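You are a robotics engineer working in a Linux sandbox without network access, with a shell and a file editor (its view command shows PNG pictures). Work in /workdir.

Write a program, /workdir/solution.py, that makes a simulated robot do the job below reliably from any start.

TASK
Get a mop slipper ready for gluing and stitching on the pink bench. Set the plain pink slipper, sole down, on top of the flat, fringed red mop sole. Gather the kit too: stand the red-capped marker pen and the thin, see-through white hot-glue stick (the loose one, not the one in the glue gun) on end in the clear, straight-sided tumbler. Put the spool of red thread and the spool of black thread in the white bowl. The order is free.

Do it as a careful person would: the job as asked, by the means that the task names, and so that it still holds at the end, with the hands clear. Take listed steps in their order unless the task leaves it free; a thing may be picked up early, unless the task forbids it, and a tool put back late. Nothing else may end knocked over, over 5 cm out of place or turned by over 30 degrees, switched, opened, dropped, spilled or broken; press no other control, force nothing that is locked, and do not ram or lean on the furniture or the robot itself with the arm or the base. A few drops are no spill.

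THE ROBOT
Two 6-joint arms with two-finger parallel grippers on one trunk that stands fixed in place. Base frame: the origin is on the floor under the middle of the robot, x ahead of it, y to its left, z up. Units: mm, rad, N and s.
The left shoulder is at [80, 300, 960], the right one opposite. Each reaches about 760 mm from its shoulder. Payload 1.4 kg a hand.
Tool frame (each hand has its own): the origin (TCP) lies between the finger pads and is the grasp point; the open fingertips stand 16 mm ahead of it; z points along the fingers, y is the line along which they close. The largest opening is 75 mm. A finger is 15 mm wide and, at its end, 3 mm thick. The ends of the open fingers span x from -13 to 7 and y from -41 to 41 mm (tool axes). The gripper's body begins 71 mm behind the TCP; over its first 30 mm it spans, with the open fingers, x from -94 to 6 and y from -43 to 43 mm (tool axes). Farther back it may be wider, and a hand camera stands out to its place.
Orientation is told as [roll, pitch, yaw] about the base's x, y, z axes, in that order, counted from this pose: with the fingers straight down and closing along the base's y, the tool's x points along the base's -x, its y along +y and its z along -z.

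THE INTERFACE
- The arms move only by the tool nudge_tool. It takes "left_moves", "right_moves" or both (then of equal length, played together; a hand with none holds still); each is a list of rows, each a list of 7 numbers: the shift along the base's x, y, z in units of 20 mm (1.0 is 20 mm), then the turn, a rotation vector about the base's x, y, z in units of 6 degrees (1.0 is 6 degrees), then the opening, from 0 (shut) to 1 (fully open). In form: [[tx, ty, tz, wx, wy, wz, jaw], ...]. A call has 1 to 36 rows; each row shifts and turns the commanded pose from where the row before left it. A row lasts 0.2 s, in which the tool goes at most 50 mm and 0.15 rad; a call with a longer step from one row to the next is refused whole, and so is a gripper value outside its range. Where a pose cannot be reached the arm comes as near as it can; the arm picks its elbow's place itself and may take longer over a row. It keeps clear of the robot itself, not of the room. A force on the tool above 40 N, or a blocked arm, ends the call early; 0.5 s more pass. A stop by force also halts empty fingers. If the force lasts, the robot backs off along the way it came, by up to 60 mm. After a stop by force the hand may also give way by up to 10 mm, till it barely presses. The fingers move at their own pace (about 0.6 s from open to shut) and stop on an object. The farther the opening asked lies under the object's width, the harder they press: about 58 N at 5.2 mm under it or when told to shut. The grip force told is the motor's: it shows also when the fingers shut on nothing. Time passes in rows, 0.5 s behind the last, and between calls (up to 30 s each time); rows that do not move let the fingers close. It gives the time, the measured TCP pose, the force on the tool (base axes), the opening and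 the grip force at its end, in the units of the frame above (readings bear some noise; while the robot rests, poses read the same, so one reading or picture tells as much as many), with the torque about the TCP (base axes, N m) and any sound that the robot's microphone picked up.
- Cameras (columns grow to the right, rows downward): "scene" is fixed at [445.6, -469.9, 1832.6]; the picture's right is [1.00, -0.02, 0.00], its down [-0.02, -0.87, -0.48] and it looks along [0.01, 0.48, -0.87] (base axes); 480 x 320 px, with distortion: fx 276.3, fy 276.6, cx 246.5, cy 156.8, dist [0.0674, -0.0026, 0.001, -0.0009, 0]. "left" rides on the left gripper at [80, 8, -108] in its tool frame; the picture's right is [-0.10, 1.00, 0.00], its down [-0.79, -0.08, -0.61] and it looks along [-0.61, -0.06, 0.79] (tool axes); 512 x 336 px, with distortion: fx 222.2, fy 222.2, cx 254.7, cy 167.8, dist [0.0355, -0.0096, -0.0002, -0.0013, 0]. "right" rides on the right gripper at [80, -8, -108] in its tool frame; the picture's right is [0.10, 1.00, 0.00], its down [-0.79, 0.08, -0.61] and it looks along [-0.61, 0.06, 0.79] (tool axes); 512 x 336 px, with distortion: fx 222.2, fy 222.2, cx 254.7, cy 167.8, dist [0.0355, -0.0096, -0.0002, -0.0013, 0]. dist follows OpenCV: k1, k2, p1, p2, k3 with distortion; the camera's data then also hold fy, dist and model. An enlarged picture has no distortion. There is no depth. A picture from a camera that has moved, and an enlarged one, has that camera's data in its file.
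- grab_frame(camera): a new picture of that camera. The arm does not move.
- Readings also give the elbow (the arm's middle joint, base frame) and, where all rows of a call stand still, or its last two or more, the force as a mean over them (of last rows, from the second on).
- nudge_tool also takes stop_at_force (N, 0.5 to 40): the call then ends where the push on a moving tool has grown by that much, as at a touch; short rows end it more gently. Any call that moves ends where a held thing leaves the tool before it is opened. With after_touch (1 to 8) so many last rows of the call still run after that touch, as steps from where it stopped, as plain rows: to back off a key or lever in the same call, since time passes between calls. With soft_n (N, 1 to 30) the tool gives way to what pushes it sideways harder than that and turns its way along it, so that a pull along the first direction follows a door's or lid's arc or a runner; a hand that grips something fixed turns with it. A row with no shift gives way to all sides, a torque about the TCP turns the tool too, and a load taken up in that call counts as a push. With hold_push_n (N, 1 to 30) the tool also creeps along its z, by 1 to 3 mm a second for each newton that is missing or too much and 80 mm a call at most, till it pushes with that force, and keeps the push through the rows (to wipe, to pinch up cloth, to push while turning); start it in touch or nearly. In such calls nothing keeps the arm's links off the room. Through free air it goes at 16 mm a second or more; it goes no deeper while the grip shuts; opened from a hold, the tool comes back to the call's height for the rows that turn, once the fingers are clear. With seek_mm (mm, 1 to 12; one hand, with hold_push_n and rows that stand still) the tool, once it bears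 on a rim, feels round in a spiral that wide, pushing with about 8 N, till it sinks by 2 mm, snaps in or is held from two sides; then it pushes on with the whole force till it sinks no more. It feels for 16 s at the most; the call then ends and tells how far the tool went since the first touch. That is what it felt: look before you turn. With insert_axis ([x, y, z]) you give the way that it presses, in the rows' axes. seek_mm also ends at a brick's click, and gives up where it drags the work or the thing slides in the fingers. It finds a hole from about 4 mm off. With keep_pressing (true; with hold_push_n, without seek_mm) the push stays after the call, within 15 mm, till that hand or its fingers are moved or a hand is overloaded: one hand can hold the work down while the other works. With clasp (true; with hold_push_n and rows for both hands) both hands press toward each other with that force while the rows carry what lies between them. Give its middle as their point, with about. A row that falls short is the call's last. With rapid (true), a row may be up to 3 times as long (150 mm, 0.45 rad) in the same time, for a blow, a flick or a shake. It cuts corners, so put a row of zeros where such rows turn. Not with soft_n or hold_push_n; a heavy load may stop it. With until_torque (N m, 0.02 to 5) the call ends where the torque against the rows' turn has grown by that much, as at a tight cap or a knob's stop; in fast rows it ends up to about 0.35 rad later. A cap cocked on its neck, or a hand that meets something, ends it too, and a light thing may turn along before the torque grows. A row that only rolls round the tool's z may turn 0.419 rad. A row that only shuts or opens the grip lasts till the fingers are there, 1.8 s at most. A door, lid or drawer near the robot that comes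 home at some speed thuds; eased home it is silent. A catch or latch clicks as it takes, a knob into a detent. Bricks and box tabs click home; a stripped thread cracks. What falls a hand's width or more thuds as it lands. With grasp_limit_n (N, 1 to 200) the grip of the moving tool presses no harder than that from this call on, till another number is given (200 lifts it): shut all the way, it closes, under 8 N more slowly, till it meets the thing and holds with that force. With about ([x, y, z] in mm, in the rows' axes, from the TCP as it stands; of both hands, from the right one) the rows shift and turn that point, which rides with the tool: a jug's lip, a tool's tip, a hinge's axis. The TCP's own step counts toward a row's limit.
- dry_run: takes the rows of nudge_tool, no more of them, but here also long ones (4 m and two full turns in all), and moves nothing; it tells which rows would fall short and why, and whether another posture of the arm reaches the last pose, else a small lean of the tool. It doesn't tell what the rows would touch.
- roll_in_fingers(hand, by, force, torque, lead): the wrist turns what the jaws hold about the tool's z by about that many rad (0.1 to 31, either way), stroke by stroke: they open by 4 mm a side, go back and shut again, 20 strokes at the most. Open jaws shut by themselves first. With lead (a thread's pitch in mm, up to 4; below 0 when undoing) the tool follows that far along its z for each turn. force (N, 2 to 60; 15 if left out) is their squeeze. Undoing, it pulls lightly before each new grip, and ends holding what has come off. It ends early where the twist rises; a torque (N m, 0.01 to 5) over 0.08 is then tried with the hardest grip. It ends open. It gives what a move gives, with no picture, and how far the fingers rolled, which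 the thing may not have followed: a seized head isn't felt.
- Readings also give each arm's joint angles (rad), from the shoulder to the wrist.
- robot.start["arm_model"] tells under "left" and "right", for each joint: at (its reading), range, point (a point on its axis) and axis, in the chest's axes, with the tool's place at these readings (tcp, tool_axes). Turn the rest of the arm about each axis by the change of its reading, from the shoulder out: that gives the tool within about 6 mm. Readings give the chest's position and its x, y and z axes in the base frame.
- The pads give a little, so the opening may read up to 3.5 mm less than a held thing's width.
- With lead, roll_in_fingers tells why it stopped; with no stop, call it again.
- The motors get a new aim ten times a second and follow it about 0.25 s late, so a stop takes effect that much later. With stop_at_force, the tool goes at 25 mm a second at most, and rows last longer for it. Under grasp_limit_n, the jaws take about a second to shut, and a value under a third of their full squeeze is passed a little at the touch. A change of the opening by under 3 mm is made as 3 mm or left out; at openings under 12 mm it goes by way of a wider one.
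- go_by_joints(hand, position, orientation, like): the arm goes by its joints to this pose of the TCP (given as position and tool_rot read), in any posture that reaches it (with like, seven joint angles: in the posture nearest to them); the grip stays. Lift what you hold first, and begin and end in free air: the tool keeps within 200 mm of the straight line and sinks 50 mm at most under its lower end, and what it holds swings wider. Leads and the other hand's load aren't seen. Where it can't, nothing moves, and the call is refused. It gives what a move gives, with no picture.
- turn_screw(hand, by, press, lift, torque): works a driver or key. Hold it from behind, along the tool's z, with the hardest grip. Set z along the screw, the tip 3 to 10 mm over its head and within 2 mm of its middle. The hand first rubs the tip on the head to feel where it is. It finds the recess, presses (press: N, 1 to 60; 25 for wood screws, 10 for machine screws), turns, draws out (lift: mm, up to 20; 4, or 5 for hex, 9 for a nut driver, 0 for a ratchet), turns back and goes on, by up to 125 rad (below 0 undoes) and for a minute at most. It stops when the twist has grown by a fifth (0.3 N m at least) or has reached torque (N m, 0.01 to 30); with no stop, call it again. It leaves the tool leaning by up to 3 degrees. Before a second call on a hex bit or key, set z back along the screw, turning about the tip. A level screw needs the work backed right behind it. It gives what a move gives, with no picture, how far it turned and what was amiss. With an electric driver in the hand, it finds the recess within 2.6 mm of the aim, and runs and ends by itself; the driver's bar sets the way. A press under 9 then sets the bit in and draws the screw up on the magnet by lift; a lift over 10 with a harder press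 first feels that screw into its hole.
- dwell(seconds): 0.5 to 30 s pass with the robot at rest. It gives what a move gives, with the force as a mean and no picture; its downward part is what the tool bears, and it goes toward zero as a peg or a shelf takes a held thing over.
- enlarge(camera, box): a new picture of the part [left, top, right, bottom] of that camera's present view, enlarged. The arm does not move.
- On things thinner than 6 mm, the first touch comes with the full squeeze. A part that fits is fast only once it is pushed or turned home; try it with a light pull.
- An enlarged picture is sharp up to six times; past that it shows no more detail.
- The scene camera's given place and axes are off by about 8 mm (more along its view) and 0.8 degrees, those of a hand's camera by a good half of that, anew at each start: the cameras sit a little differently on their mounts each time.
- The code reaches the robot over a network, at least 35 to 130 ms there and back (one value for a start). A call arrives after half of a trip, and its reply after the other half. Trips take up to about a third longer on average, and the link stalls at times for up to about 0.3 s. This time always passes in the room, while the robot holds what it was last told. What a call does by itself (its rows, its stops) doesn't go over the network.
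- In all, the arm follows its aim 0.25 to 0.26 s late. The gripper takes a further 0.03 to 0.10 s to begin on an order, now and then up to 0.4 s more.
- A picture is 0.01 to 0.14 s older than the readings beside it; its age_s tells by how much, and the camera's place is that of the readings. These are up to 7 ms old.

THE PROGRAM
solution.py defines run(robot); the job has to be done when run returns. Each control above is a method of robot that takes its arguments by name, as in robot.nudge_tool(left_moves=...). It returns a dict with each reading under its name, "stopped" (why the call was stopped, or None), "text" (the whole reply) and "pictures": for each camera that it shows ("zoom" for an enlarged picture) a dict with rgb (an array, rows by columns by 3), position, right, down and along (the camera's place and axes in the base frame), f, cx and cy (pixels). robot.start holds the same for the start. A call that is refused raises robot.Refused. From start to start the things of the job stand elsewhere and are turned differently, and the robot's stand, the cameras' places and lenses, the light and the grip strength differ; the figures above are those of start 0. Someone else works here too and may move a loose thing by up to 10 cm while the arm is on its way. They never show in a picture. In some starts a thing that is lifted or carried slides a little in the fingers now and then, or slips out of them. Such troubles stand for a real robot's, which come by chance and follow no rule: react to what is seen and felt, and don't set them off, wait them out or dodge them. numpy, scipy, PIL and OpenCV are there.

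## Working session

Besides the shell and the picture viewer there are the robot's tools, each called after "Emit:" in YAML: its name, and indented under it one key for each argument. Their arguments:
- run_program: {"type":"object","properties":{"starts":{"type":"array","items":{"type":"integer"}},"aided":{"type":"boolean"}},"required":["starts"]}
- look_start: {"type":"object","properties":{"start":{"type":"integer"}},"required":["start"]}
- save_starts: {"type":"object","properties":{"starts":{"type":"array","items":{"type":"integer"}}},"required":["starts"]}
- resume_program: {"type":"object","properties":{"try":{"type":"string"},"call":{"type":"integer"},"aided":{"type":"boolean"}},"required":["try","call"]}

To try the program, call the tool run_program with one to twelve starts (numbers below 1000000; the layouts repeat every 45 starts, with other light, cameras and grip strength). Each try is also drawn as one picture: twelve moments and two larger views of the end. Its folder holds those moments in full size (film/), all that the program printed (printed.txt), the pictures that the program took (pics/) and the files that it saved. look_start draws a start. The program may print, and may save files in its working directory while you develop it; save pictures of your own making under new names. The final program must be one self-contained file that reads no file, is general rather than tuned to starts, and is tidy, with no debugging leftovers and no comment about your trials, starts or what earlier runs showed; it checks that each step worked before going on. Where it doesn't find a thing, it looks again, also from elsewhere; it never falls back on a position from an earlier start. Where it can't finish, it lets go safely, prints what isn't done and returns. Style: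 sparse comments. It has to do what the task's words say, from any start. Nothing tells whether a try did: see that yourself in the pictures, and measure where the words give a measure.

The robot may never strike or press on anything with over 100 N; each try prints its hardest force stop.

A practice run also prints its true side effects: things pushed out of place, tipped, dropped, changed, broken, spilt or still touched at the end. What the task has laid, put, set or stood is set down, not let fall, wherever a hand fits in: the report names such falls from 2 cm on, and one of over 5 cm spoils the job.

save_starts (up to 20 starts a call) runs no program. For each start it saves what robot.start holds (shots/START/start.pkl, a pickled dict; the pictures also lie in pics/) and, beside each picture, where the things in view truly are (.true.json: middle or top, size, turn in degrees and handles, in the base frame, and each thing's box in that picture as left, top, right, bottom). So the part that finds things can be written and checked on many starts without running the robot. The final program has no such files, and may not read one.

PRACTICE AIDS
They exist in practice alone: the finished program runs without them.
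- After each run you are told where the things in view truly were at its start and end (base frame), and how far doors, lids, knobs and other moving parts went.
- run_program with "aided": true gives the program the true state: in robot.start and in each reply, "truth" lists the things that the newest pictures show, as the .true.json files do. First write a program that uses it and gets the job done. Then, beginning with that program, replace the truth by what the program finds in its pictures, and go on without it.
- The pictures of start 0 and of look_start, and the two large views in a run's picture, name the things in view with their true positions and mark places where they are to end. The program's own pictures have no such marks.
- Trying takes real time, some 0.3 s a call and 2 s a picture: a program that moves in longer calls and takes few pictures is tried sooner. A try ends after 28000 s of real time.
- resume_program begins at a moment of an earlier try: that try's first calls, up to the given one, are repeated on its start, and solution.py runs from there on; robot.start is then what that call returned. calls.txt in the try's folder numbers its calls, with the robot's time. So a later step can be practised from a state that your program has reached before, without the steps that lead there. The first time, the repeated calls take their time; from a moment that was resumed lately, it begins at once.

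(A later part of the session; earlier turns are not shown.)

```bash
cd /workdir; cat src/e_job.py
```

```text
# ---------------------------------------------------------------- the job

class Job:
    # Vantage points of the right hand (x, y, z, pitch, roll); the left hand's are mirrored.
    VANTAGES = [(400, -250, 995, 14, 0), (480, -170, 990, 27, 30), (490, -360, 990, 27, -35), (515, -250, 995, 14, 0)]
    FURTHER = [(450, -200, 1090, 25, 0), (480, -60, 990, 30, -20), (560, -250, 1000, 40, 60), (480, -450, 990, 30, 10),
               (330, -250, 990, 5, 0)]
    ENTRY = {'bowl': 66, 'tumbler': 115, 'mop sole': 80}

    def __init__(self, robot):
        self.robot = robot
        self.world = Map(robot.start)
        self.planner = Planner(self.world)
        self.arms = {hand: Arm(robot, hand, self.world) for hand in SIDE}
        self.items = [self.world.things[name] for name in GOALS]
        self.plain = {}
        self.inspected = False  # nothing has been handled since the last look at the whole result

    def goal(self, thing):
        return self.world.things[GOALS[thing.name]]

    # ---- looking

    def view(self, camera, reply):
        view = View(next(iter(reply['pictures'].values())), camera)
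        if camera in SIDE:
            view.joints = self.arms[camera].q
        view.pose = self.world.eye(view, self.world.x)
        for arm in self.arms.values():
            if arm.held and camera in (arm.hand, 'scene'):
                view.paint(view.robot, apply(arm.tool @ arm.grip, arm.held.shape.cloud), 5, 254)
            if camera == arm.hand:
                for points, _ in gripper_parts(arm.gap)[:3]:
                    view.paint(view.robot, apply(arm.tool, points), 3, 255)
            elif camera == 'scene':
                for points, padding in gripper_parts(arm.gap):
                    view.paint(view.robot, apply(arm.tool, points), padding + 4, 255)
                joints = skeleton(arm.hand, arm.q)
                view.paint(view.robot, joints[:2], 55, 255)
                view.paint(view.robot, joints[1:], 55, 255)
                view.paint(view.robot, joints[2] - [[0], [75]] * jacobian(arm.hand, arm.q)[3:, 4], 45, 255)
        if camera not in self.plain:
            uv = view.project(grid(np.arange(520, 850, 15), np.arange(-450, 500, 15), (BENCH,)).T)
            uv = uv[view.inside(uv)]
            self.plain[camera] = np.median(view.sample(view.rgb, uv[view.sample(view.robot, uv) == 0]), 0)
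        view.plain = self.plain[camera]
        return view

    def snap(self, camera):
        return self.view(camera, self.robot.grab_frame(camera=camera))

    def zoom(self, point, width, height=35):
        """The scene camera's enlarged view round a point over the bench."""
        wide = View(self.robot.start['pictures']['scene'], 'scene')
        wide.pose = self.world.eye(wide, self.world.x)
        point = np.r_[point[:2], BENCH + height]
        half = max(40, width / 2 * wide.scale(point)) * np.array([1, 2 / 3])
        middle = np.clip(wide.project(point[None])[0], half, wide.size - half)
        return self.view('scene', self.robot.enlarge(camera='scene', box=np.r_[middle - half, middle + half].tolist()))

    def close_up(self, thing):
        return self.zoom(self.world.x[thing.slot], 640 if isinstance(thing.shape, Convex) else 480,
                         110 if thing.name == 'tumbler' else 35)

    def overview(self):
        return [self.zoom(np.array(p), 640) for p in product((540, 740), (-380, -120, 140, 410))]

    def locate(self, thing, views):
        """Searches round a thing's last sure place, and all over the bench if there is none or that has failed."""
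        choosy = thing.searches < 2 or thing.stowed is not None
        within = 280 if choosy and thing.confirmed else np.inf
        support, shape, place = self.world.search(thing, views, within, thing.phantoms if choosy else ())
        if support > thing.proof:
            self.world.put(thing, shape, place, 8)
            self.world.tie(thing, views[0])

    def review(self, views, *targets):
        """Takes pictures into the map and follows up things that have left their place.

        Gives the things that it has lost track of, each with the share of its place that was in view.
        """
        seen = [self.world.fuse(view) for view in views]
        astray = {}
        for thing in self.world.known():
            support, share = np.array([s.get(thing, (0, 0)) for s in seen]).T
            support, share = support @ share / max(share.sum(), 1e-6), share.sum()
            enough = .15 if share < .35 else .93 if thing in targets else min(.3 if targets else .5, thing.proof)
            if share < .15 or support > enough:
                continue
            better, shape, place = self.world.search(thing, views, 140 if support < .7 else 25)
            if better > max(thing.proof, support + .03):
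                self.world.put(thing, shape, place, 6)
                for view in views:
                    self.world.fuse(view)
            elif support < min(.3, thing.proof / 2):
                astray[thing] = share
        return astray

    def take_stock(self, views, *targets):
        for thing, share in self.review(views, *targets).items():
            if share > .6:
                self.world.lose(thing)

    def look_around(self):
        views = self.overview()
        self.take_stock(views)
        for thing in self.world.things.values():
            if not thing.known and not thing.done and all(thing is not arm.held for arm in self.arms.values()):
                self.locate(thing, views)

    def vantage(self, arm, x, y, z, pitch, roll):
        point = np.array([x, -y * SIDE[arm.hand], z], float)
        T = pose(point, pointing(bearing(arm.hand, point), rad(pitch), -rad(roll) * SIDE[arm.hand]))
        self.travel(arm, T)
        return self.snap(arm.hand)

    def survey(self):
        for arm in self.arms.values():
            if arm.tool[2, 3] < BENCH + 120:
                arm.go(shifted(arm.tool, [-60, 0, 80]), 30)
            self.park(arm)
        self.snap('scene')
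        views = self.overview()
        # What is found first sets the camera's scale right, which brings out the rest.
        for _ in range(2):
            missing = [t for t in self.world.things.values() if not t.known]
            for thing in missing:
                self.locate(thing, views)
            for view in views if missing else ():
                self.world.fuse(view)
        for arm in self.arms.values():
            views = [self.vantage(arm, *v) for v in self.VANTAGES]
            self.world.fuse_fingertips(views, arm.gap)
            self.take_stock(views)
            for thing in self.world.things.values():
                if not thing.known:
                    self.locate(thing, views)
            self.park(arm)
        self.world.find_front(self.snap('scene'))

    def find(self, thing):
        """Looks for a thing with the arms out of the way, and then from each hand."""
        thing.searches += 1
        self.look_around()
        for arm in sorted(self.arms.values(), key=lambda a: -SIDE[a.hand] * self.world.x[thing.slot][1]):
            for vantage in self.VANTAGES + self.FURTHER:
                if thing.known or thing.done:
                    break
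                view = self.vantage(arm, *vantage)
                self.review([view])
                self.locate(thing, [view])
                thing.done = thing in self.items and self.world.in_place(thing, view)
            self.park(arm)
        if thing.stowed is not None and not thing.done:
            self.check(thing)

    def study(self, thing):
        """Sees from several sides how a thing lies."""
        arm = self.arms['left' if self.world.x[thing.slot][1] > 0 else 'right']
        arm.set_jaw(Arm.WIDEST)
        views = [self.close_up(thing)] + [self.vantage(arm, *v) for v in self.VANTAGES[1:]]
        self.park(arm)
        self.take_stock(views, thing, self.goal(thing))
        thing.done = self.world.in_place(thing, views[0])

    def check(self, thing):
        """Sees whether a thing is where it belongs, or else where it is."""
        if not thing.known and thing.stowed is None:
            self.look_around()
        goal = self.goal(thing)
        views = [self.close_up(goal)]
        if thing.known and norm((self.world.x[thing.slot] - self.world.x[goal.slot])[:2]) > 60:
            views.append(self.close_up(thing))
        self.take_stock(views, thing, goal)
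        thing.done = self.world.in_place(thing, views[0], expected=thing.done or thing.searches > 0)

    # ---- handling

    def travel(self, arm, T):
        arm.follow(self.planner.route(arm, T))

    def park(self, arm):
        T = pose((235, 300 * SIDE[arm.hand], 975), pointing(0, 0))
        if norm(arm.tool[:3, 3] - T[:3, 3]) > 40:
            self.travel(arm, T)

    def rise(self, arm, height, pace=12):
        arm.go(self.planner.raised(arm.hand, arm.tool, height), pace)

    def look(self, arm, target):
        """Brings the target's place and a held pen's grip up to date."""
        views = [self.close_up(target)]
        if target.name != 'tumbler':
            views.insert(0, self.snap(arm.hand))
        for thing in self.review(views, target):
            # A doubt that a look from afar has once cleared up is put down to glare or a hidden view.
            if not thing.doubted and norm(self.world.x[thing.slot][:2] - arm.tool[:2, 3]) < 250:
                thing.doubted = True
                raise Setback(f'the {thing.name} is not where it was')
        if target.name == 'tumbler' and arm.tool[2, 3] > BENCH + 190:
            support, grip = self.world.in_hand(arm.held, arm.tool, arm.grip, views[0])
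            if support > .5:
                arm.grip = grip

    def last_look(self, arm, target, move):
        """The planned pose, corrected by a look from close by."""
        before = self.world.place(target)
        self.look(arm, target)
        after = self.world.place(target)
        if norm(after[:3, 3] - before[:3, 3]) > 10 or (after[:3, 0] @ before[:3, 0] < .98):
            raise Setback(f'the {target.name} has moved')
        return after @ inv(before) @ move.pose

    def approach(self, arm, target, plan, height):
        """Hovers over the planned pose until a fresh look at the target agrees with the plan."""
        move = None
        for attempt in range(5):
            self.planner.favoured = move and move.pose
            move = plan()
            self.planner.favoured = None
            if move is None:
                raise Setback(f'no way to reach the {target.name}')
            hover = self.planner.raised(arm.hand, shifted(move.pose, height * (move.entry - Z)), height)
            twist = twist_between(arm.tool, hover)
            if not arm.held and arm.jaw != move.gap:
                arm.set_jaw(move.gap)
            if attempt and norm(twist[:3]) < 30 and norm(twist[3:]) < .25:
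                arm.go(hover, within=2)
                return move
            self.travel(arm, hover)
            self.look(arm, target)
        raise Setback(f'the {target.name} does not keep its place')

    def take(self, arm, thing, aside):
        move = self.approach(arm, thing, lambda: self.planner.taking(arm.hand, thing, aside), 70)
        above = thing.shape.cloud[:, 2].max() + BENCH + 6 - apply(move.pose, 16 * Z)[0, 2]
        arm.go(self.planner.raised(arm.hand, move.pose, above), within=2)
        T = self.last_look(arm, thing, move)
        arm.go(self.planner.raised(arm.hand, T, above), within=1.2)
        if thing.name == 'glue stick':
            arm.go(shifted(T, -4 * Z), 6, touching=True)
        else:
            arm.go(T, 7, within=2, touching=True)
        grip, width = seated(thing.shape, inv(T) @ self.world.place(thing))
        self.world.loosen(thing, 8)
        arm.shut()
        if not (width / 2 < arm.gap < width + 3.5 if isinstance(thing.shape, Lathe) else arm.gap > 15):
            if not thing.confirmed:
                self.world.lose(thing)
            raise Setback(f'the fingers missed the {thing.name}')
        arm.held, arm.grip = thing, shifted(grip, (inv(arm.tool) @ T)[:3, 3] * [1, 0, 1])
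        thing.known, thing.stowed = False, None
        thing.witnesses.add('fingers')

    def set_down(self, arm, thing, aside):
        def plan():
            return self.planner.setting(arm.hand, thing, arm.grip, aside)

        goal = self.goal(thing)
        if aside:
            move = plan()
            if move is None:
                raise Setback(f'no room for the {thing.name}')
            self.travel(arm, self.planner.raised(arm.hand, move.pose, 45))
        elif goal.known:
            move = self.approach(arm, goal, plan, self.ENTRY[goal.name])
        else:
            raise Setback(f'the {goal.name} is not to be seen')
        arm.go(shifted(move.pose, 12 * move.entry), 12, within=1.5)
        T = move.pose if aside else self.last_look(arm, goal, move)
        try:
            arm.go(T, 3, touching=True)
        except Setback:
            if not arm.held or norm(arm.tool[:3, 3] - T[:3, 3]) > 18:
                raise
        self.let_go(arm, move.gap, None if aside else goal)

    def let_go(self, arm, gap, goal=None):
        thing, place, arm.held = arm.held, arm.tool @ arm.grip, None
        if goal is None:
            self.world.put(thing, thing.shape if thing.shape.lying else SHAPES[thing.name][0], place, 8)
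        elif goal.name == 'mop sole':
            self.world.put(thing, SHAPES[thing.name][1], place, 8)
        else:
            thing.stowed = shifted(place, -self.world.place(goal)[:3, 3])
        arm.set_jaw(gap)
        self.rise(arm, 65)

    def deliver(self, arm, thing, aside):
        self.take(arm, thing, aside)
        taken, lifted = arm.tool, self.planner.raised(arm.hand, arm.tool, 45)
        for attempt in range(4):
            try:
                if norm(arm.tool[:3, 3] - taken[:3, 3]) < 30:
                    arm.go(lifted, 10)
                else:
                    self.rise(arm, max(20, lifted[2, 3] + 160 * (GOALS[thing.name] == 'tumbler') + 30 - arm.tool[2, 3]))
                    self.travel(arm, lifted)
                    self.look_around()
                return self.set_down(arm, thing, aside or attempt == 3)
            except Setback:
                if not arm.held:
                    raise
        self.travel(arm, lifted)

    def draw(self, arm, thing):
        move = self.approach(arm, thing, lambda: self.planner.drawing(arm.hand, thing), 50)
        arm.go(shifted(move.pose, 18 * move.entry), within=2)
        T = self.last_look(arm, thing, move)
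        stations = [arm.tool, T, shifted(T, -10 * Z), shifted(T, move.haul - 4 * Z)]
        stroke = np.vstack([arm.line(A, B, 5) for A, B in zip(stations, stations[1:])])
        self.world.x[thing.slot][:2] += move.haul[:2]
        self.world.loosen(thing, 20)
        arm.follow(stroke, touching=True, leading=False)
        self.rise(arm, 45)

    def withdraw(self, arm):
        """Lets go where the hand is, if it is down among the things, and parks."""
        for _ in range(3):
            try:
                if arm.held:
                    low = apply(arm.tool @ arm.grip, arm.held.shape.cloud)[:, 2].min()
                    arm.go(shifted(arm.tool, (BENCH - low) * Z), 7, touching=True)
                    self.let_go(arm, arm.opening)
                if arm.jaw == 0:
                    arm.set_jaw(arm.opening if arm.gap > 2 else 14)
                if arm.tool[2, 3] < BENCH + 80:
                    self.rise(arm, 50)
                return self.park(arm)
            except (Setback, self.robot.Refused):
                continue

    def step(self):
        """Sees to one thing. False when nothing more can be done."""
        pending = [t for t in self.items if not t.done and t.tries < 7]
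        wanted = [t for t in self.world.things.values() if t in pending or (pending and t not in self.items)]
        for thing in wanted:
            if not thing.known and not thing.done and not thing.searches:
                self.find(thing)
        choice = self.planner.choose([t for t in pending if t.known and self.goal(t).known])
        if choice is None:
            missing = [t for t in wanted if not t.known and not t.done and t.searches < 2]
            for thing in missing[:1]:
                self.find(thing)
            return bool(missing)
        hand, thing, means = choice
        arm = self.arms[hand]
        thing.tries += .5 if means == 'draw' else 1
        self.inspected = False
        with suppress(Setback):
            if means == 'draw':
                self.draw(arm, thing)
            else:
                self.deliver(arm, thing, means == 'aside')
        self.withdraw(arm)
        self.check(thing)
        return True

    def settled(self):
        """Looks once more at what was done and at what is left. False if that may give more to do."""
        if self.inspected:
            return True
        for thing in self.items:
            if thing.done:
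                self.check(thing)
            elif thing.known:
                self.study(thing)
        self.inspected = True
        return all(t.done for t in self.items)

    def work(self):
        surveyed = False
        for _ in range(40):
            try:
                if not surveyed:
                    self.survey()
                    surveyed = True
                if not self.step() and self.settled():
                    break
            except (Setback, self.robot.Refused):
                for arm in self.arms.values():
                    self.withdraw(arm)


def run(robot):
    job = Job(robot)
    job.work()
    for thing in job.items:
        if not thing.done:
            print(f'Not done: the {thing.name} is not in its place ({GOALS[thing.name]}).')
```

```bash
cd /workdir; cat src/d_arm.py
```

```text
# ---------------------------------------------------------------- moving

class Setback(Exception):
    """A step did not go as planned."""


class Arm:
    """Moves the fingers to true poses, allowing for the joints' friction and play."""
    FRICTION = rad([.19, .52, .42, .36, .3, .28])
    PLAY = rad([.14, .05, .05, .05, .05, .05])
    WIDEST = 75.0

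    def __init__(self, robot, hand, world):
        self.robot, self.hand, self.world = robot, hand, world
        self.reading = self.aim = self.q = ik(hand, read_pose(robot.start, hand))[0]
        self.gap = robot.start[hand + '_finger_gap']
        self.jaw = self.opening = self.WIDEST   # the gap asked for, and the one before the last grip
        self.held = self.grip = None    # the thing in the fingers, and its pose in the tool's axes

    @property
    def tool(self):
        return self.world.tool(self.hand, self.q)

    def send(self, twists, **options):
        """Plays shifts and turns of the commanded pose, each in as few rows as it takes."""
        splits = np.ceil(np.maximum(norm(twists[:, :3], axis=1) / 48, norm(twists[:, 3:], axis=1) / .145) + 1e-9)
        rows = np.repeat(twists / splits[:, None], splits.astype(int), 0) / np.repeat([20, rad(6)], 3)
        for part in np.array_split(rows, -(-len(rows) // 36)):
            moves = np.c_[part, np.full(len(part), self.jaw / self.WIDEST)].tolist()
            reply = self.robot.nudge_tool(**{self.hand + '_moves': moves}, **options)
            self.reading = ik(self.hand, read_pose(reply, self.hand))[0]
            self.q = np.clip(self.q, self.reading - self.PLAY, self.reading + self.PLAY)
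            self.gap = reply[self.hand + '_finger_gap']
            lost = self.held and (self.gap < 2.5 or 'left the tool' in str(reply['stopped']))
            if lost:
                self.world.x[self.held.slot][:2] = self.tool[:2, 3]
                self.held = None
            if reply['stopped']:
                self.aim = self.reading
            if reply['stopped'] or lost:
                raise Setback(reply['stopped'] or 'the fingers are empty')

    def follow(self, path, touching=False, leading=True):
        """Plays a list of joint vectors, one a row; `leading` aims ahead of each joint by its friction."""
        lead, last, aims = self.aim - self.q, self.q, [self.aim]
        full = self.FRICTION + self.PLAY
        for q in path:
            lead = np.clip(lead + 4 * (q - last), np.minimum(lead, -full), np.maximum(lead, full))
            aims.append(q + leading * lead)
            last = q
        poses = fk(self.hand, np.array(aims))
        self.aim = aims[-1]
        self.send(np.array([twist_between(a, b) for a, b in zip(poses, poses[1:])] + [np.zeros(6)]))
        lag = twist_between(poses[-1], fk(self.hand, self.reading))
        if norm(lag[:3]) > 35 or norm(lag[3:]) > rad(6):
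            self.send(np.tile(lag / 5, (5, 1)))
            self.aim = self.reading
            raise Setback('something is in the way')
        if not touching:
            # Near full stretch, a millimetre of reach is degrees at the elbow.
            slack = 1.8 * self.FRICTION + np.array([0, .5, 1, .55, 0, 0]) * .012 / max(np.sin(self.reading[2]), .15)
            self.aim = np.clip(self.aim, self.reading - slack, self.reading + slack)

    @staticmethod
    def timing(A, B, pace):
        twist = twist_between(A, B)
        rows = int(1.5 * max(norm(twist[:3]), 330 * norm(twist[3:])) / pace) + 1
        t = np.arange(1, rows + 1)[:, None] / rows
        return t * t * (3 - 2 * t), twist

    def line(self, A, B, pace):
        share, twist = self.timing(A, B, pace)
        return self.world.joints(self.hand, twisted(A, share * twist))[0]

    def swing(self, A, B, pace):
        a, b = self.world.joints(self.hand, np.array([A, B]))[0]
        return a + self.timing(A, B, pace)[0] * (b - a)

    def go(self, T, pace=14, within=0, touching=False):
        """Goes straight to a pose, and corrects until `within` so many mm; in free air, height matters less."""
        lowest = T[2, 3] - 6 * touching
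        for _ in range(1 if not within else 3 if touching else 4):
            self.follow(self.line(self.tool, T, pace), touching)
            # Down at a thing, a little too low is better than a correction that overshoots.
            T = shifted(T, (np.clip(self.tool[2, 3], lowest, T[2, 3]) - T[2, 3]) * Z)
            if norm((self.tool[:3, 3] - T[:3, 3]) * [1, 1, .7 if touching else .35]) < within:
                break

    def set_jaw(self, gap, **options):
        self.jaw = min(gap, self.WIDEST)
        self.send(np.zeros((2, 6)), **options)

    def shut(self):
        """Grips, and waits for the fingers to come to rest on what gives way."""
        # An arm that is aimed higher than it stands may creep up meanwhile.
        if fk(self.hand, self.aim)[2, 3] > fk(self.hand, self.reading)[2, 3] + 2:
            self.follow([self.reading], touching=True, leading=False)
        self.opening = self.jaw
        for _ in range(5):
            before = self.gap
            self.set_jaw(0, grasp_limit_n=30)
            if before - self.gap < 1.5 and self.gap < self.opening - 5:
                break


# ---------------------------------------------------------------- planning

Move = namedtuple('Move', 'cost pose entry gap haul', defaults=[None])


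def gripper_distance(points, gap):
    x, y, z = points[..., 0], np.abs(points[..., 1]), points[..., 2]
    back, out = 16 - z, y - gap / 2
    finger = np.maximum.reduce([-back, back - 88, x - 7, .83 * (-7 - .66 * back - x), -out,
                                .95 * (out - 3 - .31 * back)])
    body = np.maximum.reduce([x - 8, -94 - x, y - 48, z + 58, -101 - z])
    wrist = np.sqrt((x + 43) ** 2 + y * y + (z - np.clip(z, -260, -100)) ** 2) - 38
    off_rod = np.maximum(y - 6, 0) ** 2 + (z + 110) ** 2
    rod = np.sqrt((x - np.clip(x, 0, 80)) ** 2 + off_rod) - 7
    camera = np.sqrt((x - 80) ** 2 + off_rod) - 20
    return np.minimum.reduce([finger, body, wrist, rod, camera])


def gripper_floor(poses, gap):
    """Height above the bench of the gripper's lowest point, the fingertips apart."""
    return np.min([apply(poses, points[points[:, 2] < 0])[..., 2].min(-1) - padding
                   for points, padding in gripper_parts(gap)], 0) - BENCH


def clearance(poses, gap, obstacles):
    clear = gripper_floor(poses, gap) + 3
    if len(poses) and len(obstacles):
        middle = poses[:, :3, 3].mean(0)
        near = np.float32(obstacles[norm(obstacles - middle, axis=1) < 230 + np.ptp(poses[:, :3, 3], axis=0).max()])
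        for k in range(0, len(poses) if len(near) else 0, 100):
            local = apply(np.float32(inv(poses[k:k + 100])), near)
            clear[k:k + 100] = np.minimum(clear[k:k + 100], gripper_distance(local, gap).min(1))
    return clear


def shortfall(value, wanted, scale, least):
    """A cost that grows as a margin falls under what is wanted, and is infinite under the least."""
    return np.where(value < least, np.inf, (np.maximum(wanted - value, 0) / scale) ** 2)


def seated(shape, grip):
    """The grip once the pads have squared a round thing up, and the thing's width between them."""
    if not isinstance(shape, Lathe):
        return grip, Arm.WIDEST
    _, _, axis, middle = (grip @ shape.frame)[:3].T
    endwise = abs(axis[1]) > .7
    squared = about(grip, middle, aligned(axis, unit(axis * (Y if endwise else X + Z))))
    return shifted(squared, -middle[1] * Y), 2 * (shape.half if endwise else shape.radius)


def bearing(hand, point):
    return np.arctan2(*(point - base(hand))[1::-1])


class Planner:
    """Chooses poses of the fingers that the arm can reach with the gripper clear of everything."""
    UNGRASPABLE = 25

    def __init__(self, world):
        self.world = world
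        self.favoured = None    # the pose that a plan under way keeps to, unless another is clearly better

    def obstacles(self, but=()):
        clouds = [apply(self.world.place(t), t.shape.cloud) for t in self.world.known(but)]
        return np.vstack(clouds + [self.world.contents(t) for t in self.world.known(but)] + [np.zeros((0, 3))])

    def strain(self, hand, poses):
        q, spare = ik(hand, poses)
        near = (spare > 0) & (joint_margin(q) > -.25)
        q, spare = self.world.joints(hand, poses[near], 1)
        cost = np.full(len(poses), np.inf)
        # The wrist's motor dips when the hand leans inward.
        cost[near] = (shortfall(spare, 14, 9, .3) + shortfall(joint_margin(q), .15, .1, .015)
                      + shortfall(np.pi - q[:, 1:4].sum(1), 0, .2, -9))
        return cost

    def raised(self, hand, T, height):
        """The pose above T, leant outward as far as the arm needs to get there."""
        T = shifted(T, height * Z)
        lean = rad(np.arange(0, 70, 2))
        poses = about(T, T[:3, 3], turn(turn(Z, bearing(hand, T[:3, 3])) @ -Y, lean))
        return poses[np.argmin(np.minimum(self.strain(hand, poses), 1e3) + 25 * lean)]

    def ranked(self, hand, poses, cost, gaps, obstacles, count=1, way=Z, lifts=(0, 22, 50)):
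        """The cheapest poses that can be reached, and left along `way`, with the gripper clear."""
        cost = cost + self.strain(hand, poses)
        if self.favoured is not None:
            change = inv(self.favoured) @ poses
            apart = norm(change[:, :3, 3], axis=1) / 50 + 6 * norm(rotvec(change[:, :3, :3]), axis=1)
            cost = cost + np.minimum(apart, 3)
        way = np.broadcast_to(way, (len(poses), 3))
        order = np.argsort(cost)[:np.isfinite(cost).sum()]
        moves = []
        for part in np.array_split(order, len(order) // 150 + 1):
            if not len(part) or (len(moves) >= count and moves[count - 1][0] < cost[part[0]]):
                break
            for gap in gaps:
                k, clear = part, np.full(len(part), np.inf)
                for lift in lifts:
                    clear = np.minimum(clear, clearance(shifted(poses[k], lift * way[k]), gap, obstacles))
                    k, clear = k[clear > .5], clear[clear > .5]
                tight = shortfall(clear, 12, 3.5, 0) + shortfall(clear, 4, 1, 0)
                moves += [(c, i, gap) for c, i in zip(cost[k] + tight, k)]
            moves.sort()
        return [Move(c, poses[i], way[i], gap) for c, i, gap in moves[:count]]

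    @staticmethod
    def spool_grasps(hand, shape, place):
        """Across the thread; a lying spool also across one flange, or from end to end."""
        swing, pitch, roll, height, depth, end = grid(
            rad(np.r_[-120:-30:15, -30:31:10, 45:121:15]), rad(np.r_[-12:48:6, 48:78:3]),
            rad([0, -16, 16, -30, 30, -40, 40, -60, 60, -90, 90]), (14, 18) if shape.lying else (28, 36), (4, 9),
            (0, -18, 18) if shape.lying else (0,))
        R = pointing(bearing(hand, place[:3, 3]) + swing, pitch, roll)
        poses = pose(apply(place, np.c_[end, 0 * end, height]) - depth[:, None] * R[:, :, 2], R)
        tilt = np.arcsin(np.abs(R[:, 2, 1]))
        cost = (.5 * swing ** 2 + (pitch - .35) ** 2 + .6 * roll ** 2 + shortfall(-tilt, 0, .25, -.68)
                + (height - height.min()) / 27 + ((depth - 4) / 3.5) ** 2
                + shortfall(height + (16 - depth) * R[:, 2, 2] - 34 * np.sin(tilt), 10 - 3 * shape.lying, 3, 4))
        if shape.lying:
            along = np.arcsin(np.minimum(np.abs(R[:, :, 1] @ place[:3, 0]), 1))
            askew = np.where(end == 0, np.minimum(along, np.pi / 2 - along), along)
            cost = cost + shortfall(-askew, 0, .14, -.4) + np.abs(end) / 3
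        return poses[cost < np.inf], cost[cost < np.inf], (64 + 6 * shape.lying, 48)

    @staticmethod
    def cross_grasps(shape, place, ends):
        """Across a long thing, with the hand leaning along it."""
        if isinstance(shape, Convex):
            # The slipper has upright sides only at the back of its vamp.
            middle, tips, gaps = shape.rest + 40, shape.rest + 33, (Arm.WIDEST,)
            ends, tilts, skews = (-14, -3), (0, -6, 6), (0, -8, 8)
        else:
            middle, tips, gaps = shape.radius, max(0, .45 * (shape.radius - 4)), 2 * shape.radius + np.array([28, 15])
            tilts, skews = np.array([0, -.5, .5, -1, 1]) * min(1.7 * shape.radius, 14), (0,)
        flip, pitch, tilt, skew, end = grid((0, np.pi), rad(np.arange(-36, 62, 4)), rad(tilts), rad(skews), ends)
        R = turn(X, tilt) @ pointing(flip + skew, pitch)
        anchor = np.c_[7 * np.clip(pitch / rad(30), -1, 1), 0 * pitch, 16 + 0 * pitch]
        height = tips + 7 * np.abs(np.sin(pitch)) - anchor[:, 0] * np.sin(pitch) + 8 * np.abs(tilt)
        point = np.c_[end, (middle - height) * np.tan(tilt), height]
        poses = pose(point - (R @ anchor[..., None])[..., 0], R)
        cost = 1.5 * pitch ** 2 + 1.5 * (tilt / np.max(rad(tilts))) ** 2 + 200 * skew ** 2
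        if isinstance(shape, Convex):
            own = gripper_distance(apply(inv(poses), shape.cloud), 400).min(1)
            cost = cost + shortfall(own, 8, 4, -3) + (end - ends[0]) / 3
        return place @ poses, cost, gaps

    def grasps(self, hand, thing, count, ends=(0,), shift=0):
        """Ways to take a thing; a pen is taken at one of `ends`, in mm from its middle."""
        shape, place = thing.shape, shifted(self.world.place(thing), shift)
        obstacles = self.obstacles([thing])
        if isinstance(shape, Lathe):
            obstacles = np.vstack([obstacles, apply(place, shape.cloud)])
        spool = GOALS[thing.name] == 'bowl'
        ways = self.spool_grasps(hand, shape, place) if spool else self.cross_grasps(shape, place, ends)
        return self.ranked(hand, *ways, obstacles, count)

    def into_tumbler(self, hand, thing, grip):
        shape, tumbler = thing.shape, self.world.things['tumbler']
        centre, (floor, rim) = self.world.place(tumbler)[:3, 3], tumbler.shape.profile[1:]
        axis = grip[:3, 0]
        middle = apply(grip, shape.radius * Z)[0]
        axis = axis * np.sign(axis @ middle)
        foot = middle + shape.half * axis
        facing = bearing(hand, centre)
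        lean, toward, spin = np.c_[grid((0,), (0,), rad(np.arange(0, 360, 12))),
                                   grid(rad([7, 14, 20]), rad(np.arange(0, 360, 45)), rad(np.arange(0, 360, 12)))]
        up = turn(Z, facing + toward) @ turn(Y, lean) @ Z
        R = aligned(Z, up) @ turn(Z, spin) @ aligned(axis, -Z)
        # The first pen keeps to one side, and the second to where there is most room.
        sides = (turn(Z, facing + rad(np.arange(0, 360, 20))) @ -Y)[:, :2]
        inside = self.world.contents(tumbler)
        side = sides[cKDTree(inside[:, :2]).query(centre[:2] + 14 * sides)[0].argmax() if len(inside) else 0]
        poses, costs, ways = [], [], []
        for offset, drop in product((9, 4, 0), (1, 7, 13, 18, 28, 38)):
            run = (rim[1] - floor[1] - drop) * up[:, :2] / up[:, 2:]
            low = offset * side - run / 2
            room = np.minimum(floor[0] - norm(low, axis=1), rim[0] - 2 - norm(low + run, axis=1)) - shape.radius
            point = centre + np.c_[low, floor[1] + drop + shape.radius * np.sin(lean)]
            poses.append(pose(point - R @ foot, R))
            costs.append(shortfall(room, 12, 3.5, 3) + 8 * lean ** 2 + (drop / 20) ** 3 + (9 - offset) / 9)
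            ways.append(up)
        poses, costs, ways = map(np.concatenate, (poses, costs, ways))
        costs = costs + self.strain(hand, shifted(poses, (rim[1] + 15) * ways))
        return self.ranked(hand, poses, costs, (2 * shape.radius + 13,), self.obstacles([thing]), 1, ways, (0, 30))

    def into_bowl(self, hand, thing, grip):
        bowl = self.world.things['bowl']
        centre = self.world.place(bowl)[:3, 3]
        facing = bearing(hand, centre)
        swing, pitch, roll, toward, out = grid(rad([-90, -65, -40, -20, 0, 20, 40, 65, 90]), rad(np.arange(0, 78, 5.5)),
                                               rad([0, -22, 22, -44, 44]), rad(np.arange(0, 360, 45)), (17, 28, 40))
        R = pointing(facing + swing, pitch, roll)
        cloud = apply(grip, thing.shape.cloud[::5])
        spot = out[:, None] * (turn(Z, facing + toward) @ X)
        body = (cloud - cloud.mean(0)) @ np.swapaxes(R, 1, 2) + spot[:, None]
        spot[:, 2] = (np.interp(norm(body[..., :2], axis=2), *bowl.shape.profile.T) - body[..., 2]).max(1)
        poses = pose(centre + spot - R @ cloud.mean(0), R)
        tilt = np.arccos(np.minimum(np.abs((R @ grip[:3, :3] @ thing.shape.frame[:3, 2])[:, 2]), 1))
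        cost = .3 * swing ** 2 + roll ** 2 + np.minimum(30 * tilt ** 2, 2) + tilt + ((out - 17) / 12) ** 2
        inside = self.world.contents(bowl)
        if len(inside):
            apart = cKDTree(inside[:, :2]).query((centre + spot)[:, :2])[0] - thing.shape.radius
            cost = cost + shortfall(apart, 5, 3, -99)
        else:
            cost = cost + .5 * (1 - np.cos(toward))
        drops = np.array([-2, 5, 11, 18, 32])
        poses = shifted(poses, drops[:, None, None] * Z).reshape(-1, 4, 4)
        cost = (cost + ((drops[:, None] + 2) / 8) ** 2).ravel()
        return self.ranked(hand, poses, cost, (seated(thing.shape, grip)[1] + 10,), self.obstacles([thing]))

    def onto_mop(self, hand, thing, grip):
        place = self.world.place(self.world.things['mop sole'])
        flip, skew, tilt, pull = grid((0, np.pi), rad([0, -3, 3, -6, 6, -10, 10]), rad(np.arange(0, 19, 2)),
                                      (0, 6, 13, 21))
        facing = turn(Z, bearing(hand, place[:3, 3]))
        R = turn(facing @ -Y, tilt) @ place[:3, :3] @ turn(Z, flip + skew)
        lowest = (R @ slab(SLIPPER_OUTLINE, (thing.shape.rest,)).T)[:, 2].min(1)
        point = place[:3, 3] - pull[:, None] * (facing @ X) + (MOP_TOP + 7 - lowest)[:, None] * Z
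        cost = 2 * (flip > 0) + (skew / rad(4)) ** 2 + (tilt / rad(4)) ** 2 + (pull / 5) ** 2
        return self.ranked(hand, pose(point, R) @ inv(grip), cost, (Arm.WIDEST,), self.obstacles([thing]))

    def onto_bench(self, hand, thing, grip):
        """Sets a held thing on a free part of the bench where it is easy to take again."""
        x, y, yaw = grid(self.world.front + np.arange(0, 220, 25), np.arange(-450, 460, 25), rad(np.arange(0, 360, 20)))
        places = pose(np.c_[x, y, BENCH + 1 - thing.shape.rest + 0 * x], turn(Z, yaw))
        points = apply(places, thing.shape.cloud[::len(thing.shape.cloud) // 25])[..., :2]
        obstacles = self.obstacles([thing])
        room = cKDTree(obstacles[:, :2]).query(points)[0].min(1)
        goal = self.world.things[GOALS[thing.name]]
        out = places[:, :2, 3] - base('left' if self.world.x[goal.slot][1] > 0 else 'right')[:2]
        askew = np.sin(yaw - np.arctan2(out[:, 1], out[:, 0])) * (len(thing.shape.yaws) > 1)
        cost = (shortfall(room, 70, 18, 15) + shortfall(points[..., 0].min(1) - self.world.front, 15, 15, -25)
                + shortfall(-norm(out, axis=1), -540, 50, -9e3) + 4 * askew ** 2
                + norm(places[:, :2, 3] - self.world.x[thing.slot][:2], axis=1) / 150)
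        gap = min(seated(thing.shape, grip)[1] + 15, Arm.WIDEST)
        return self.ranked(hand, places @ inv(grip), cost, (gap,), obstacles)

    def setting(self, hand, thing, grip, aside):
        """The best way to set a held thing in its place (or aside), or None."""
        way = {'bowl': self.into_bowl, 'tumbler': self.into_tumbler, 'mop sole': self.onto_mop}[GOALS[thing.name]]
        return next(iter((self.onto_bench if aside else way)(hand, thing, grip)), None)

    def taking(self, hand, thing, aside):
        """The grasp that is best for both taking a thing and setting it in its place (or aside), or None."""
        if GOALS[thing.name] == 'tumbler':
            end = thing.shape.half - 1.4 * thing.shape.radius - 4
            grasps = [g for share in ((-1, -.5, 0, .5, 1) if aside else (-1, 1))
                      for g in self.grasps(hand, thing, 2 if aside else 14, (share * end,))]
        else:
            grasps = self.grasps(hand, thing, 3 if aside or GOALS[thing.name] == 'bowl' else 40)
        best = None
        for grasp in sorted(grasps, key=lambda g: g.cost):
            if best and grasp.cost >= best.cost:
                break
            grip, _ = seated(thing.shape, inv(grasp.pose) @ self.world.place(thing))
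            setting = self.setting(hand, thing, grip, aside)
            if setting and (not best or grasp.cost + setting.cost < best.cost):
                best = grasp._replace(cost=grasp.cost + setting.cost)
        return best

    def hardship(self, thing, shift):
        """The cost of either hand's best grasp on a shifted thing; out of reach, it grows with the distance."""
        far = min(norm((self.world.place(thing)[:3, 3] + shift - base(hand))[:2]) for hand in SIDE)
        costs = [g.cost for hand in SIDE for g in self.grasps(hand, thing, 1, shift=shift)]
        return min(costs + [self.UNGRASPABLE + max(far - 700, 0) / 4])

    def drawing(self, hand, thing):
        """How to draw a thing, by the shut fingers on its top, to where it is easier to take; or None."""
        obstacles, place = self.obstacles([thing]), self.world.place(thing)
        cloud = apply(place, thing.shape.cloud)
        top = cloud[cloud[:, 2] > cloud[:, 2].max() - 1.5].mean(0)
        facing, far = bearing(hand, top), norm((top - base(hand))[:2]) > 740
        outward = turn(Z, facing) @ X
        top = top - 10 * thing.shape.lying * (place[:3, 0] @ outward) * place[:3, 0]
        swing, pitch, roll, beyond = grid(rad(np.r_[-60:-20:10, -20:21:5, 30:61:10]), rad(np.r_[24:60:6, 60:79:3]),
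                                          rad(np.arange(-104, 105, 13)), (8, 4, 0, -2, -4.5, -7))
        R = pointing(facing + swing, pitch, roll)
        poses = pose(top + beyond[:, None] * outward - 3 * Z - 16 * R[:, :, 2], R)
        # The tips have to touch before the fingers' thicker backs do, or the thing tips and slips away.
        backs = R[:, 2] @ np.array([(7, 25, -81), (7, -25, -81), (-59, 9, -81), (-59, -9, -81)]).T
        cost = (swing ** 2 + ((8 - beyond) / 3) ** 2 + shortfall(backs.min(1), 8, 3, -9)
                + self.strain(hand, shifted(poses, -6 * Z)))
        entry = Z - .4 * far * outward
        found = self.ranked(hand, poses, cost, (0,), obstacles, 60, entry)
        now, moves = self.hardship(thing, 0) if found else 0, []
        # Drawn sideways, a thing may topple and roll, which at the edge of reach would lose it.
        veers = rad([-30, -15, 0, 15, 30] if far else np.arange(-120, 121, 30))
        for veer, length in product(veers, (50, 80)) if now > 6 else ():
            heading = turn(Z, veer) @ -outward
            swept = cloud[::4] + np.linspace(20, length + 15, 4)[:, None, None] * heading
            room = cKDTree(obstacles[:, :2]).query(swept[..., :2])[0].min() if len(obstacles) else np.inf
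            # What is drawn falls behind the fingers.
            then = self.hardship(thing, .8 * length * heading) if room > 5 else np.inf
            if then < now - 4 or now >= then >= self.UNGRASPABLE:
                cost = (np.array([m.cost for m in found]) + then + length / 25 + shortfall(room, 25, 10, 0)
                        + shortfall(np.cos(veer), 1, .5, -1))
                behind = 9 * (not thing.shape.lying) * np.sin(veer) * np.cross(Z, outward)
                ends = shifted(np.array([m.pose for m in found]), behind + length * heading)
                moves += [Move(m.cost, shifted(m.pose, -length * heading), entry, 0, length * heading)
                          for m in self.ranked(hand, ends, cost, (0,), obstacles, 1, -heading, (0, length / 2, length))]
        return min(moves, key=lambda m: m.cost, default=None)

    def choose(self, things):
        """The next (hand, thing, means): the first easy one, else the least hard; None if nothing can be done."""
        options = []
        for (means, bias), thing in product((('direct', 0), ('aside', 14), ('draw', 10)), things):
            bias += (4 + bias / 4) * thing.tries + 30 * (means == 'draw' and thing.shape.lying)
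            # The marker comes last, as it stands out of the tumbler.
            bias += 30 * (thing.name == 'marker' and len(things) > 1)
            for hand in sorted(SIDE, key=lambda h: -SIDE[h] * self.world.x[thing.slot][1]):
                if options and min(o[0] for o in options) < max(bias, 8):
                    break
                move = self.drawing(hand, thing) if means == 'draw' else self.taking(hand, thing, means == 'aside')
                if move:
                    options.append((move.cost + bias, hand, thing, means))
        return min(options, key=lambda o: o[0])[1:] if options else None

    def route(self, arm, goal):
        """Joint path to a pose: up, across above everything, and down."""
        obstacles = self.obstacles()
        best = None
        for height in np.arange(0, 180, 20):
            level = max(arm.tool[2, 3], goal[2, 3]) + height
            A, B = (self.raised(arm.hand, T, level - T[2, 3]) if level > T[2, 3] + 5 else T for T in (arm.tool, goal))
            poses = self.world.tool(arm.hand, arm.swing(A, B, 20))
            clear = clearance(poses, arm.gap, obstacles)
            if arm.held:
                # What is held may pivot between the pads on the way.
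                cloud = apply(pose(R=turn(Y, rad([-32, -16, 0, 16, 32]))) @ arm.grip, arm.held.shape.cloud[::3])
                load = apply(poses, cloud.reshape(-1, 3))
                clear = np.minimum(clear, load[..., 2].min(1) - BENCH)
                if len(obstacles):
                    clear = np.minimum(clear, cKDTree(obstacles).query(load, distance_upper_bound=40)[0].min(1) - 4)
            away = np.minimum(*(norm(poses[:, :3, 3] - T[:3, 3], axis=1) for T in (arm.tool, goal)))
            margin = (clear - np.minimum(3 + .3 * away, 16 if arm.held else 28)).min()
            if best is None or margin > best[0] + 1:
                best = (margin, np.vstack([arm.line(arm.tool, A, 22), arm.swing(A, B, 36), arm.line(B, goal, 22)]))
            if margin > 0:
                break
        return best[1]
```

```bash
cd /workdir/dev; cat mk.py; cat tail.py; cat force2.py; cat dr.py; cat lg.py; ls ../runs | tail -30
```

```text
import glob,sys
src=''.join(open(f).read() for f in sorted(glob.glob('/workdir/src/[a-y]_*.py')))
open('/workdir/dev/sol.py','w').write(src.rstrip()+'\n')
if len(sys.argv)>1:
    tail=''.join(open(f).read() for f in sys.argv[1:] if f!='final')
    open('/workdir/solution.py','w').write(src.rstrip()+'\n'+tail)


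# ===== development logging =====
import pickle as _pk, time as _tm, traceback as _tb
np.set_printoptions(precision=1, suppress=True, linewidth=220)
_NOTES = []
_LOG = []
def _note(*a):
    _NOTES.append('%3d ' % len(_LOG) + ' '.join(str(x) for x in a))
class _Proxy:
    def __init__(s, r): s._r = r; s.start = r.start; s.Refused = r.Refused; _LOG.append(('start', None, r.start))
    def __getattr__(s, n):
        def f(**k):
            rep = getattr(s._r, n)(**k); _LOG.append((n, k, rep))
            if rep.get('stopped'): _note('STOPPED', rep['stopped'])
            return rep
        return f
def _short(x):
    if isinstance(x, Thing): return x.name
    if isinstance(x, Arm): return x.hand
    if isinstance(x, Move): return 'Move(c%.1f p%s pitch%.0f gap%.0f)' % (x.cost, x.pose[:3, 3], np.degrees(np.arccos(-x.pose[2, 2].clip(-1, 1))), x.gap)
    if isinstance(x, np.ndarray) and x.shape == (4, 4): return str(x[:3, 3])
    if isinstance(x, (list, tuple)): return '[' + ','.join(_short(y) for y in x) + ']'
    if isinstance(x, dict): return ' '.join('%s:%s' % (_short(k)[:5], _short(v)) for k, v in x.items() if not (isinstance(v, tuple) and v[1] == 0))
    if isinstance(x, (float, np.floating)): return '%.2f' % x
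    if isinstance(x, View): return x.camera
    if isinstance(x, Shape): return 'lying' if x.lying else 'rest' if x.rest else 'S'
    if callable(x): return 'f'
    return str(x)
def _wrap(cls, name, show_args=True, extra=None):
    if not hasattr(cls, name): return
    f = getattr(cls, name)
    def g(self, *a, **k):
        try: r = f(self, *a, **k)
        except Setback as e:
            if not getattr(e, 'told', 0): _note('SETBACK in', name, e); e.told = 1
            raise
        if extra != 'quiet': _note(name, _short([x for x in a if not isinstance(x, list)]) if show_args else '', '->', _short(r) if r is not None else '', extra(self, a, k, r) if extra else '')
        return r
    setattr(cls, name, g)
_VIEWS = []
def _fz(w, a, k, r):
    v = a[0]
    _VIEWS.append((len(_LOG), v.camera, np.uint8(v.rgb), v.pose.copy(), v.f, v.centre, v.dist, v.plain, v.robot, {t.name: (SHAPES[t.name].index(t.shape), w.x[t.slot].copy()) for t in w.known()}))
    return ''
def _force(s): return next(r for n, k, r in _LOG[::-1] if 'left_position' in r)[s.hand + '_ft_force']
_wrap(Map, 'fuse', extra=_fz); _wrap(Map, 'search'); _wrap(Map, 'fuse_fingertips', extra=lambda w, a, k, r: w.x[w.SLOTS[a[0][0].camera]][12:15])
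_wrap(Arm, 'go', extra=lambda s, a, k, r: 'err %s F %s gap %s n=%s' % (s.tool[:3, 3] - a[0][:3, 3], _force(s), s.gap, k.get('within')) + ' ' + _held(s))
_wrap(Arm, 'set_jaw', extra=lambda s, a, k, r: 'gap %s at %s' % (s.gap, s.tool[:3, 3]))
_wrap(Planner, 'taking'); _wrap(Planner, 'drawing', extra=lambda s, a, k, r: r and r.haul)
for _n in ('approach', 'take', 'set_down', 'deliver', 'draw', 'withdraw', 'find', 'look', 'last_look', 'let_go', 'look_around', 'settled', 'study'): _wrap(Job, _n)
for _n in ('in_place', 'in_bowl', 'in_tumbler'): _wrap(Map, _n)
_wrap(Planner, 'choose', False)
_HAND = []
_wrap(Map, 'in_hand', False, extra=lambda w, a, k, r: (_HAND.append((len(_LOG), a[0].name, a[1], a[2], r, a[3].pose, a[3].robot)), 'turn %s shift %s' % (np.degrees(rotvec(r[1][:3, :3] @ a[2][:3, :3].T)), r[1][:3, 3] - a[2][:3, 3]))[1])
_wrap(Job, 'travel', extra=lambda s, a, k, r: 'err %s gap %s' % (a[0].tool[:3, 3] - a[1][:3, 3], a[0].gap) + ' ' + _held(a[0]))
_wrap(Job, 'survey', extra=lambda s, a, k, r: '\n'.join([''] + ['    %s %s %s' % (h, np.degrees(s.world.x[Map.SLOTS[h]][:9]), s.world.x[Map.SLOTS[h]][9:15]) for h in SIDE] + ['    ' + ' '.join('%s %s' % (t.name[:5], s.world.x[t.slot] * [1, 1, 57.3]) for t in s.world.known())]))
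def _truth():
    T = next((r['truth'] for n, k, r in _LOG[::-1] if r.get('truth')), [])
    return T
_TN = {'slipper': 'right-foot plain slipper', 'bowl': 'white bowl', 'marker': 'marker pen', 'red spool': 'thread spool', 'black spool': 'thread spool'}
def _tell(thing, near):
    c = [t for t in _truth() if t['name'] == _TN.get(thing.name, thing.name)]
    if not c: return ''
    t = min(c, key=lambda t: norm(np.array(t['centre']) - near))
    return 'TRUE %s foot %.0f tilt %s yaw %.0f d=%s' % (t['centre'], t['foot_top_z'][0], t['tilt'], t['yaw'], np.array(t['centre']) - near)
def _held(arm):
    if not arm.held: return ''
    T = arm.tool @ arm.grip
    c = arm.held.shape.cloud
    return _tell(arm.held, apply(T, (c.max(0) + c.min(0)) / 2 * [0, 0, 1])[0])
_run = run
def run(robot):
    t0 = _tm.process_time()
    try:
        p = _Proxy(robot); _run(p)
        if robot.start.get('truth'): p.grab_frame(camera='scene')
    except Exception:
        _note(_tb.format_exc()); raise
    finally:
        _note('cpu %.0f' % (_tm.process_time() - t0))
        open('notes.txt', 'w').write('\n'.join(_NOTES) + '\n'); _pk.dump(_LOG, open('log.pkl', 'wb')); _pk.dump(_HAND, open('hand.pkl', 'wb'))
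        _pk.dump([v[:2] + (None,) + v[3:8] + (None, v[9]) for v in _VIEWS], open('views.pkl', 'wb'))

_init = Job.__init__
def _only(self, robot):
    _init(self, robot); self.items = [self.world.things[n] for n in ('marker', 'red spool')]
Job.__init__ = _only
_choose = Planner.choose
def _forced(self, things):
    t = things[0] if things else None
    if t and t.name == 'marker': return _choose(self, [t])
    if t and t.tries < .5:
        o = [(m.cost, h) for h in SIDE for m in [self.drawing(h, t)] if m]
        if o:
            _note('choose -> forced draw'); return min(o)[1], t, 'draw'
    return _choose(self, things)
Planner.choose = _forced
_follow = Arm.follow
def _split(self, path, touching=False, leading=True):
    _follow(self, path, touching, leading)
    if not leading:
        want = self.world.tool(self.hand, path[-1])
        _note('STROKE want', apply(want, 16 * Z)[0], np.degrees(path[-1]), 'is', apply(self.tool, 16 * Z)[0], 'lag', np.degrees(self.aim - self.reading), 'q', np.degrees(self.q), _tell(self.world.things['red spool'], self.tool[:3, 3]))
Arm.follow = _split
"""the draws of logged runs: plan and true outcome"""
from u import *
import glob,re
for p in sys.argv[1:]:
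  for d in sorted(glob.glob('/workdir/runs/%s*'%p),key=lambda d:int(d.split('start')[-1])):
    N=open(d+'/notes.txt').read().split('\n')
    if not any(re.search('choose.*draw',l) for l in N): continue
    L=load(d.split('/')[-1]); print(d.split('/')[-1],'layout',int(d.split('start')[-1])%45,open(d+'/printed.txt').read().strip())
    def sp(i,near,step):
        while 0<=i<len(L):
            c=[t for t in L[i][2].get('truth') or [] if t['name']=='thread spool' and t['foot_top_z'][0]<804]
            c=[t for t in c if norm(np.array(t['centre'][:2])-near)<120]
            if c: return min(c,key=lambda t:norm(np.array(t['centre'][:2])-near))
            i+=step
    for j,l in enumerate(N):
        m=re.match(r'\s*(\d+) last_look \[(\w+),\w+ spool,Move\(c(\S+) p\[(.*?)\] pitch(\d+) gap(\d+)',l)
        if not m: continue
        i=int(m[1]);p=np.array(m[4].split(),float)
        e=next((x for x in N[j:] if 'withdraw' in x),None)
        a=sp(i-1,p[:2],-1)
        if not a or norm(np.array(a['centre'][:2])-base(m[2])[:2])<600 and m[6]!='0': continue
        b=sp(int(e.split()[0])+1,np.array(a['centre'][:2]),1) if e else None
        sb=[x.split('SETBACK')[1] for x in N[j:N.index(e,j)] if 'SETBACK' in x] if e else ''
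        print('  %3d %s %s c%s pitch%s'%(i,'draw' if m[6]=='0' else 'take',m[2],m[3],m[5]),'dist %.0f'%norm(np.array(a['centre'][:2])-base(m[2])[:2]),a['centre'],'tilt',a['tilt'],'->',b and (np.array(b['centre'])-a['centre'],b['tilt']),sb or '')
from u import *
def cmds(L,hand):
    T=read_pose(L[0][2],hand); out=[]
    for i,(n,k,r) in enumerate(L):
        if n=='nudge_tool' and hand+'_moves' in k:
            for row in np.array(k[hand+'_moves']):
                T=twisted(T,row[:6]*np.repeat([20,rad(6)],3))
            out.append((i,len(k[hand+'_moves']),T,read_pose(r,hand),r))
            if r['stopped']: T=read_pose(r,hand)
    return out
if __name__=='__main__':
    L=load(sys.argv[1]);hand=sys.argv[2];a,b=map(int,sys.argv[3:5])
    np.set_printoptions(precision=1,formatter={'float':lambda x:'%6.1f'%x})
    for i,n,T,R,r in cmds(L,hand):
        if a<=i<=b:
            qa,s=ik(hand,T);qr=ik(hand,R)[0]
            print(i,'%2d t%.1f'%(n,r['t']),'cmd',T[:3,3],'d',R[:3,3]-T[:3,3],'sp%5.1f'%s,'qa',np.degrees(qa)[1:4],'lag',np.degrees(qa-qr),r['text'][r['text'].find('short')-30:][:70] if 'short' in r['text'] else '')
047_start5101
047_start5134
047_start5146
047_start5179
048_start6301
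048_start6305
048_start6309
048_start6313
048_start6317
048_start6321
048_start6325
048_start6329
048_start6333
048_start6337
048_start6341
048_start6344
049_start6309
049_start6341
050_start6348
050_start6349
050_start6350
050_start6354
050_start6361
050_start6363
050_start6373
050_start6377
050_start6382
050_start6384
050_start6386
050_start6399
```

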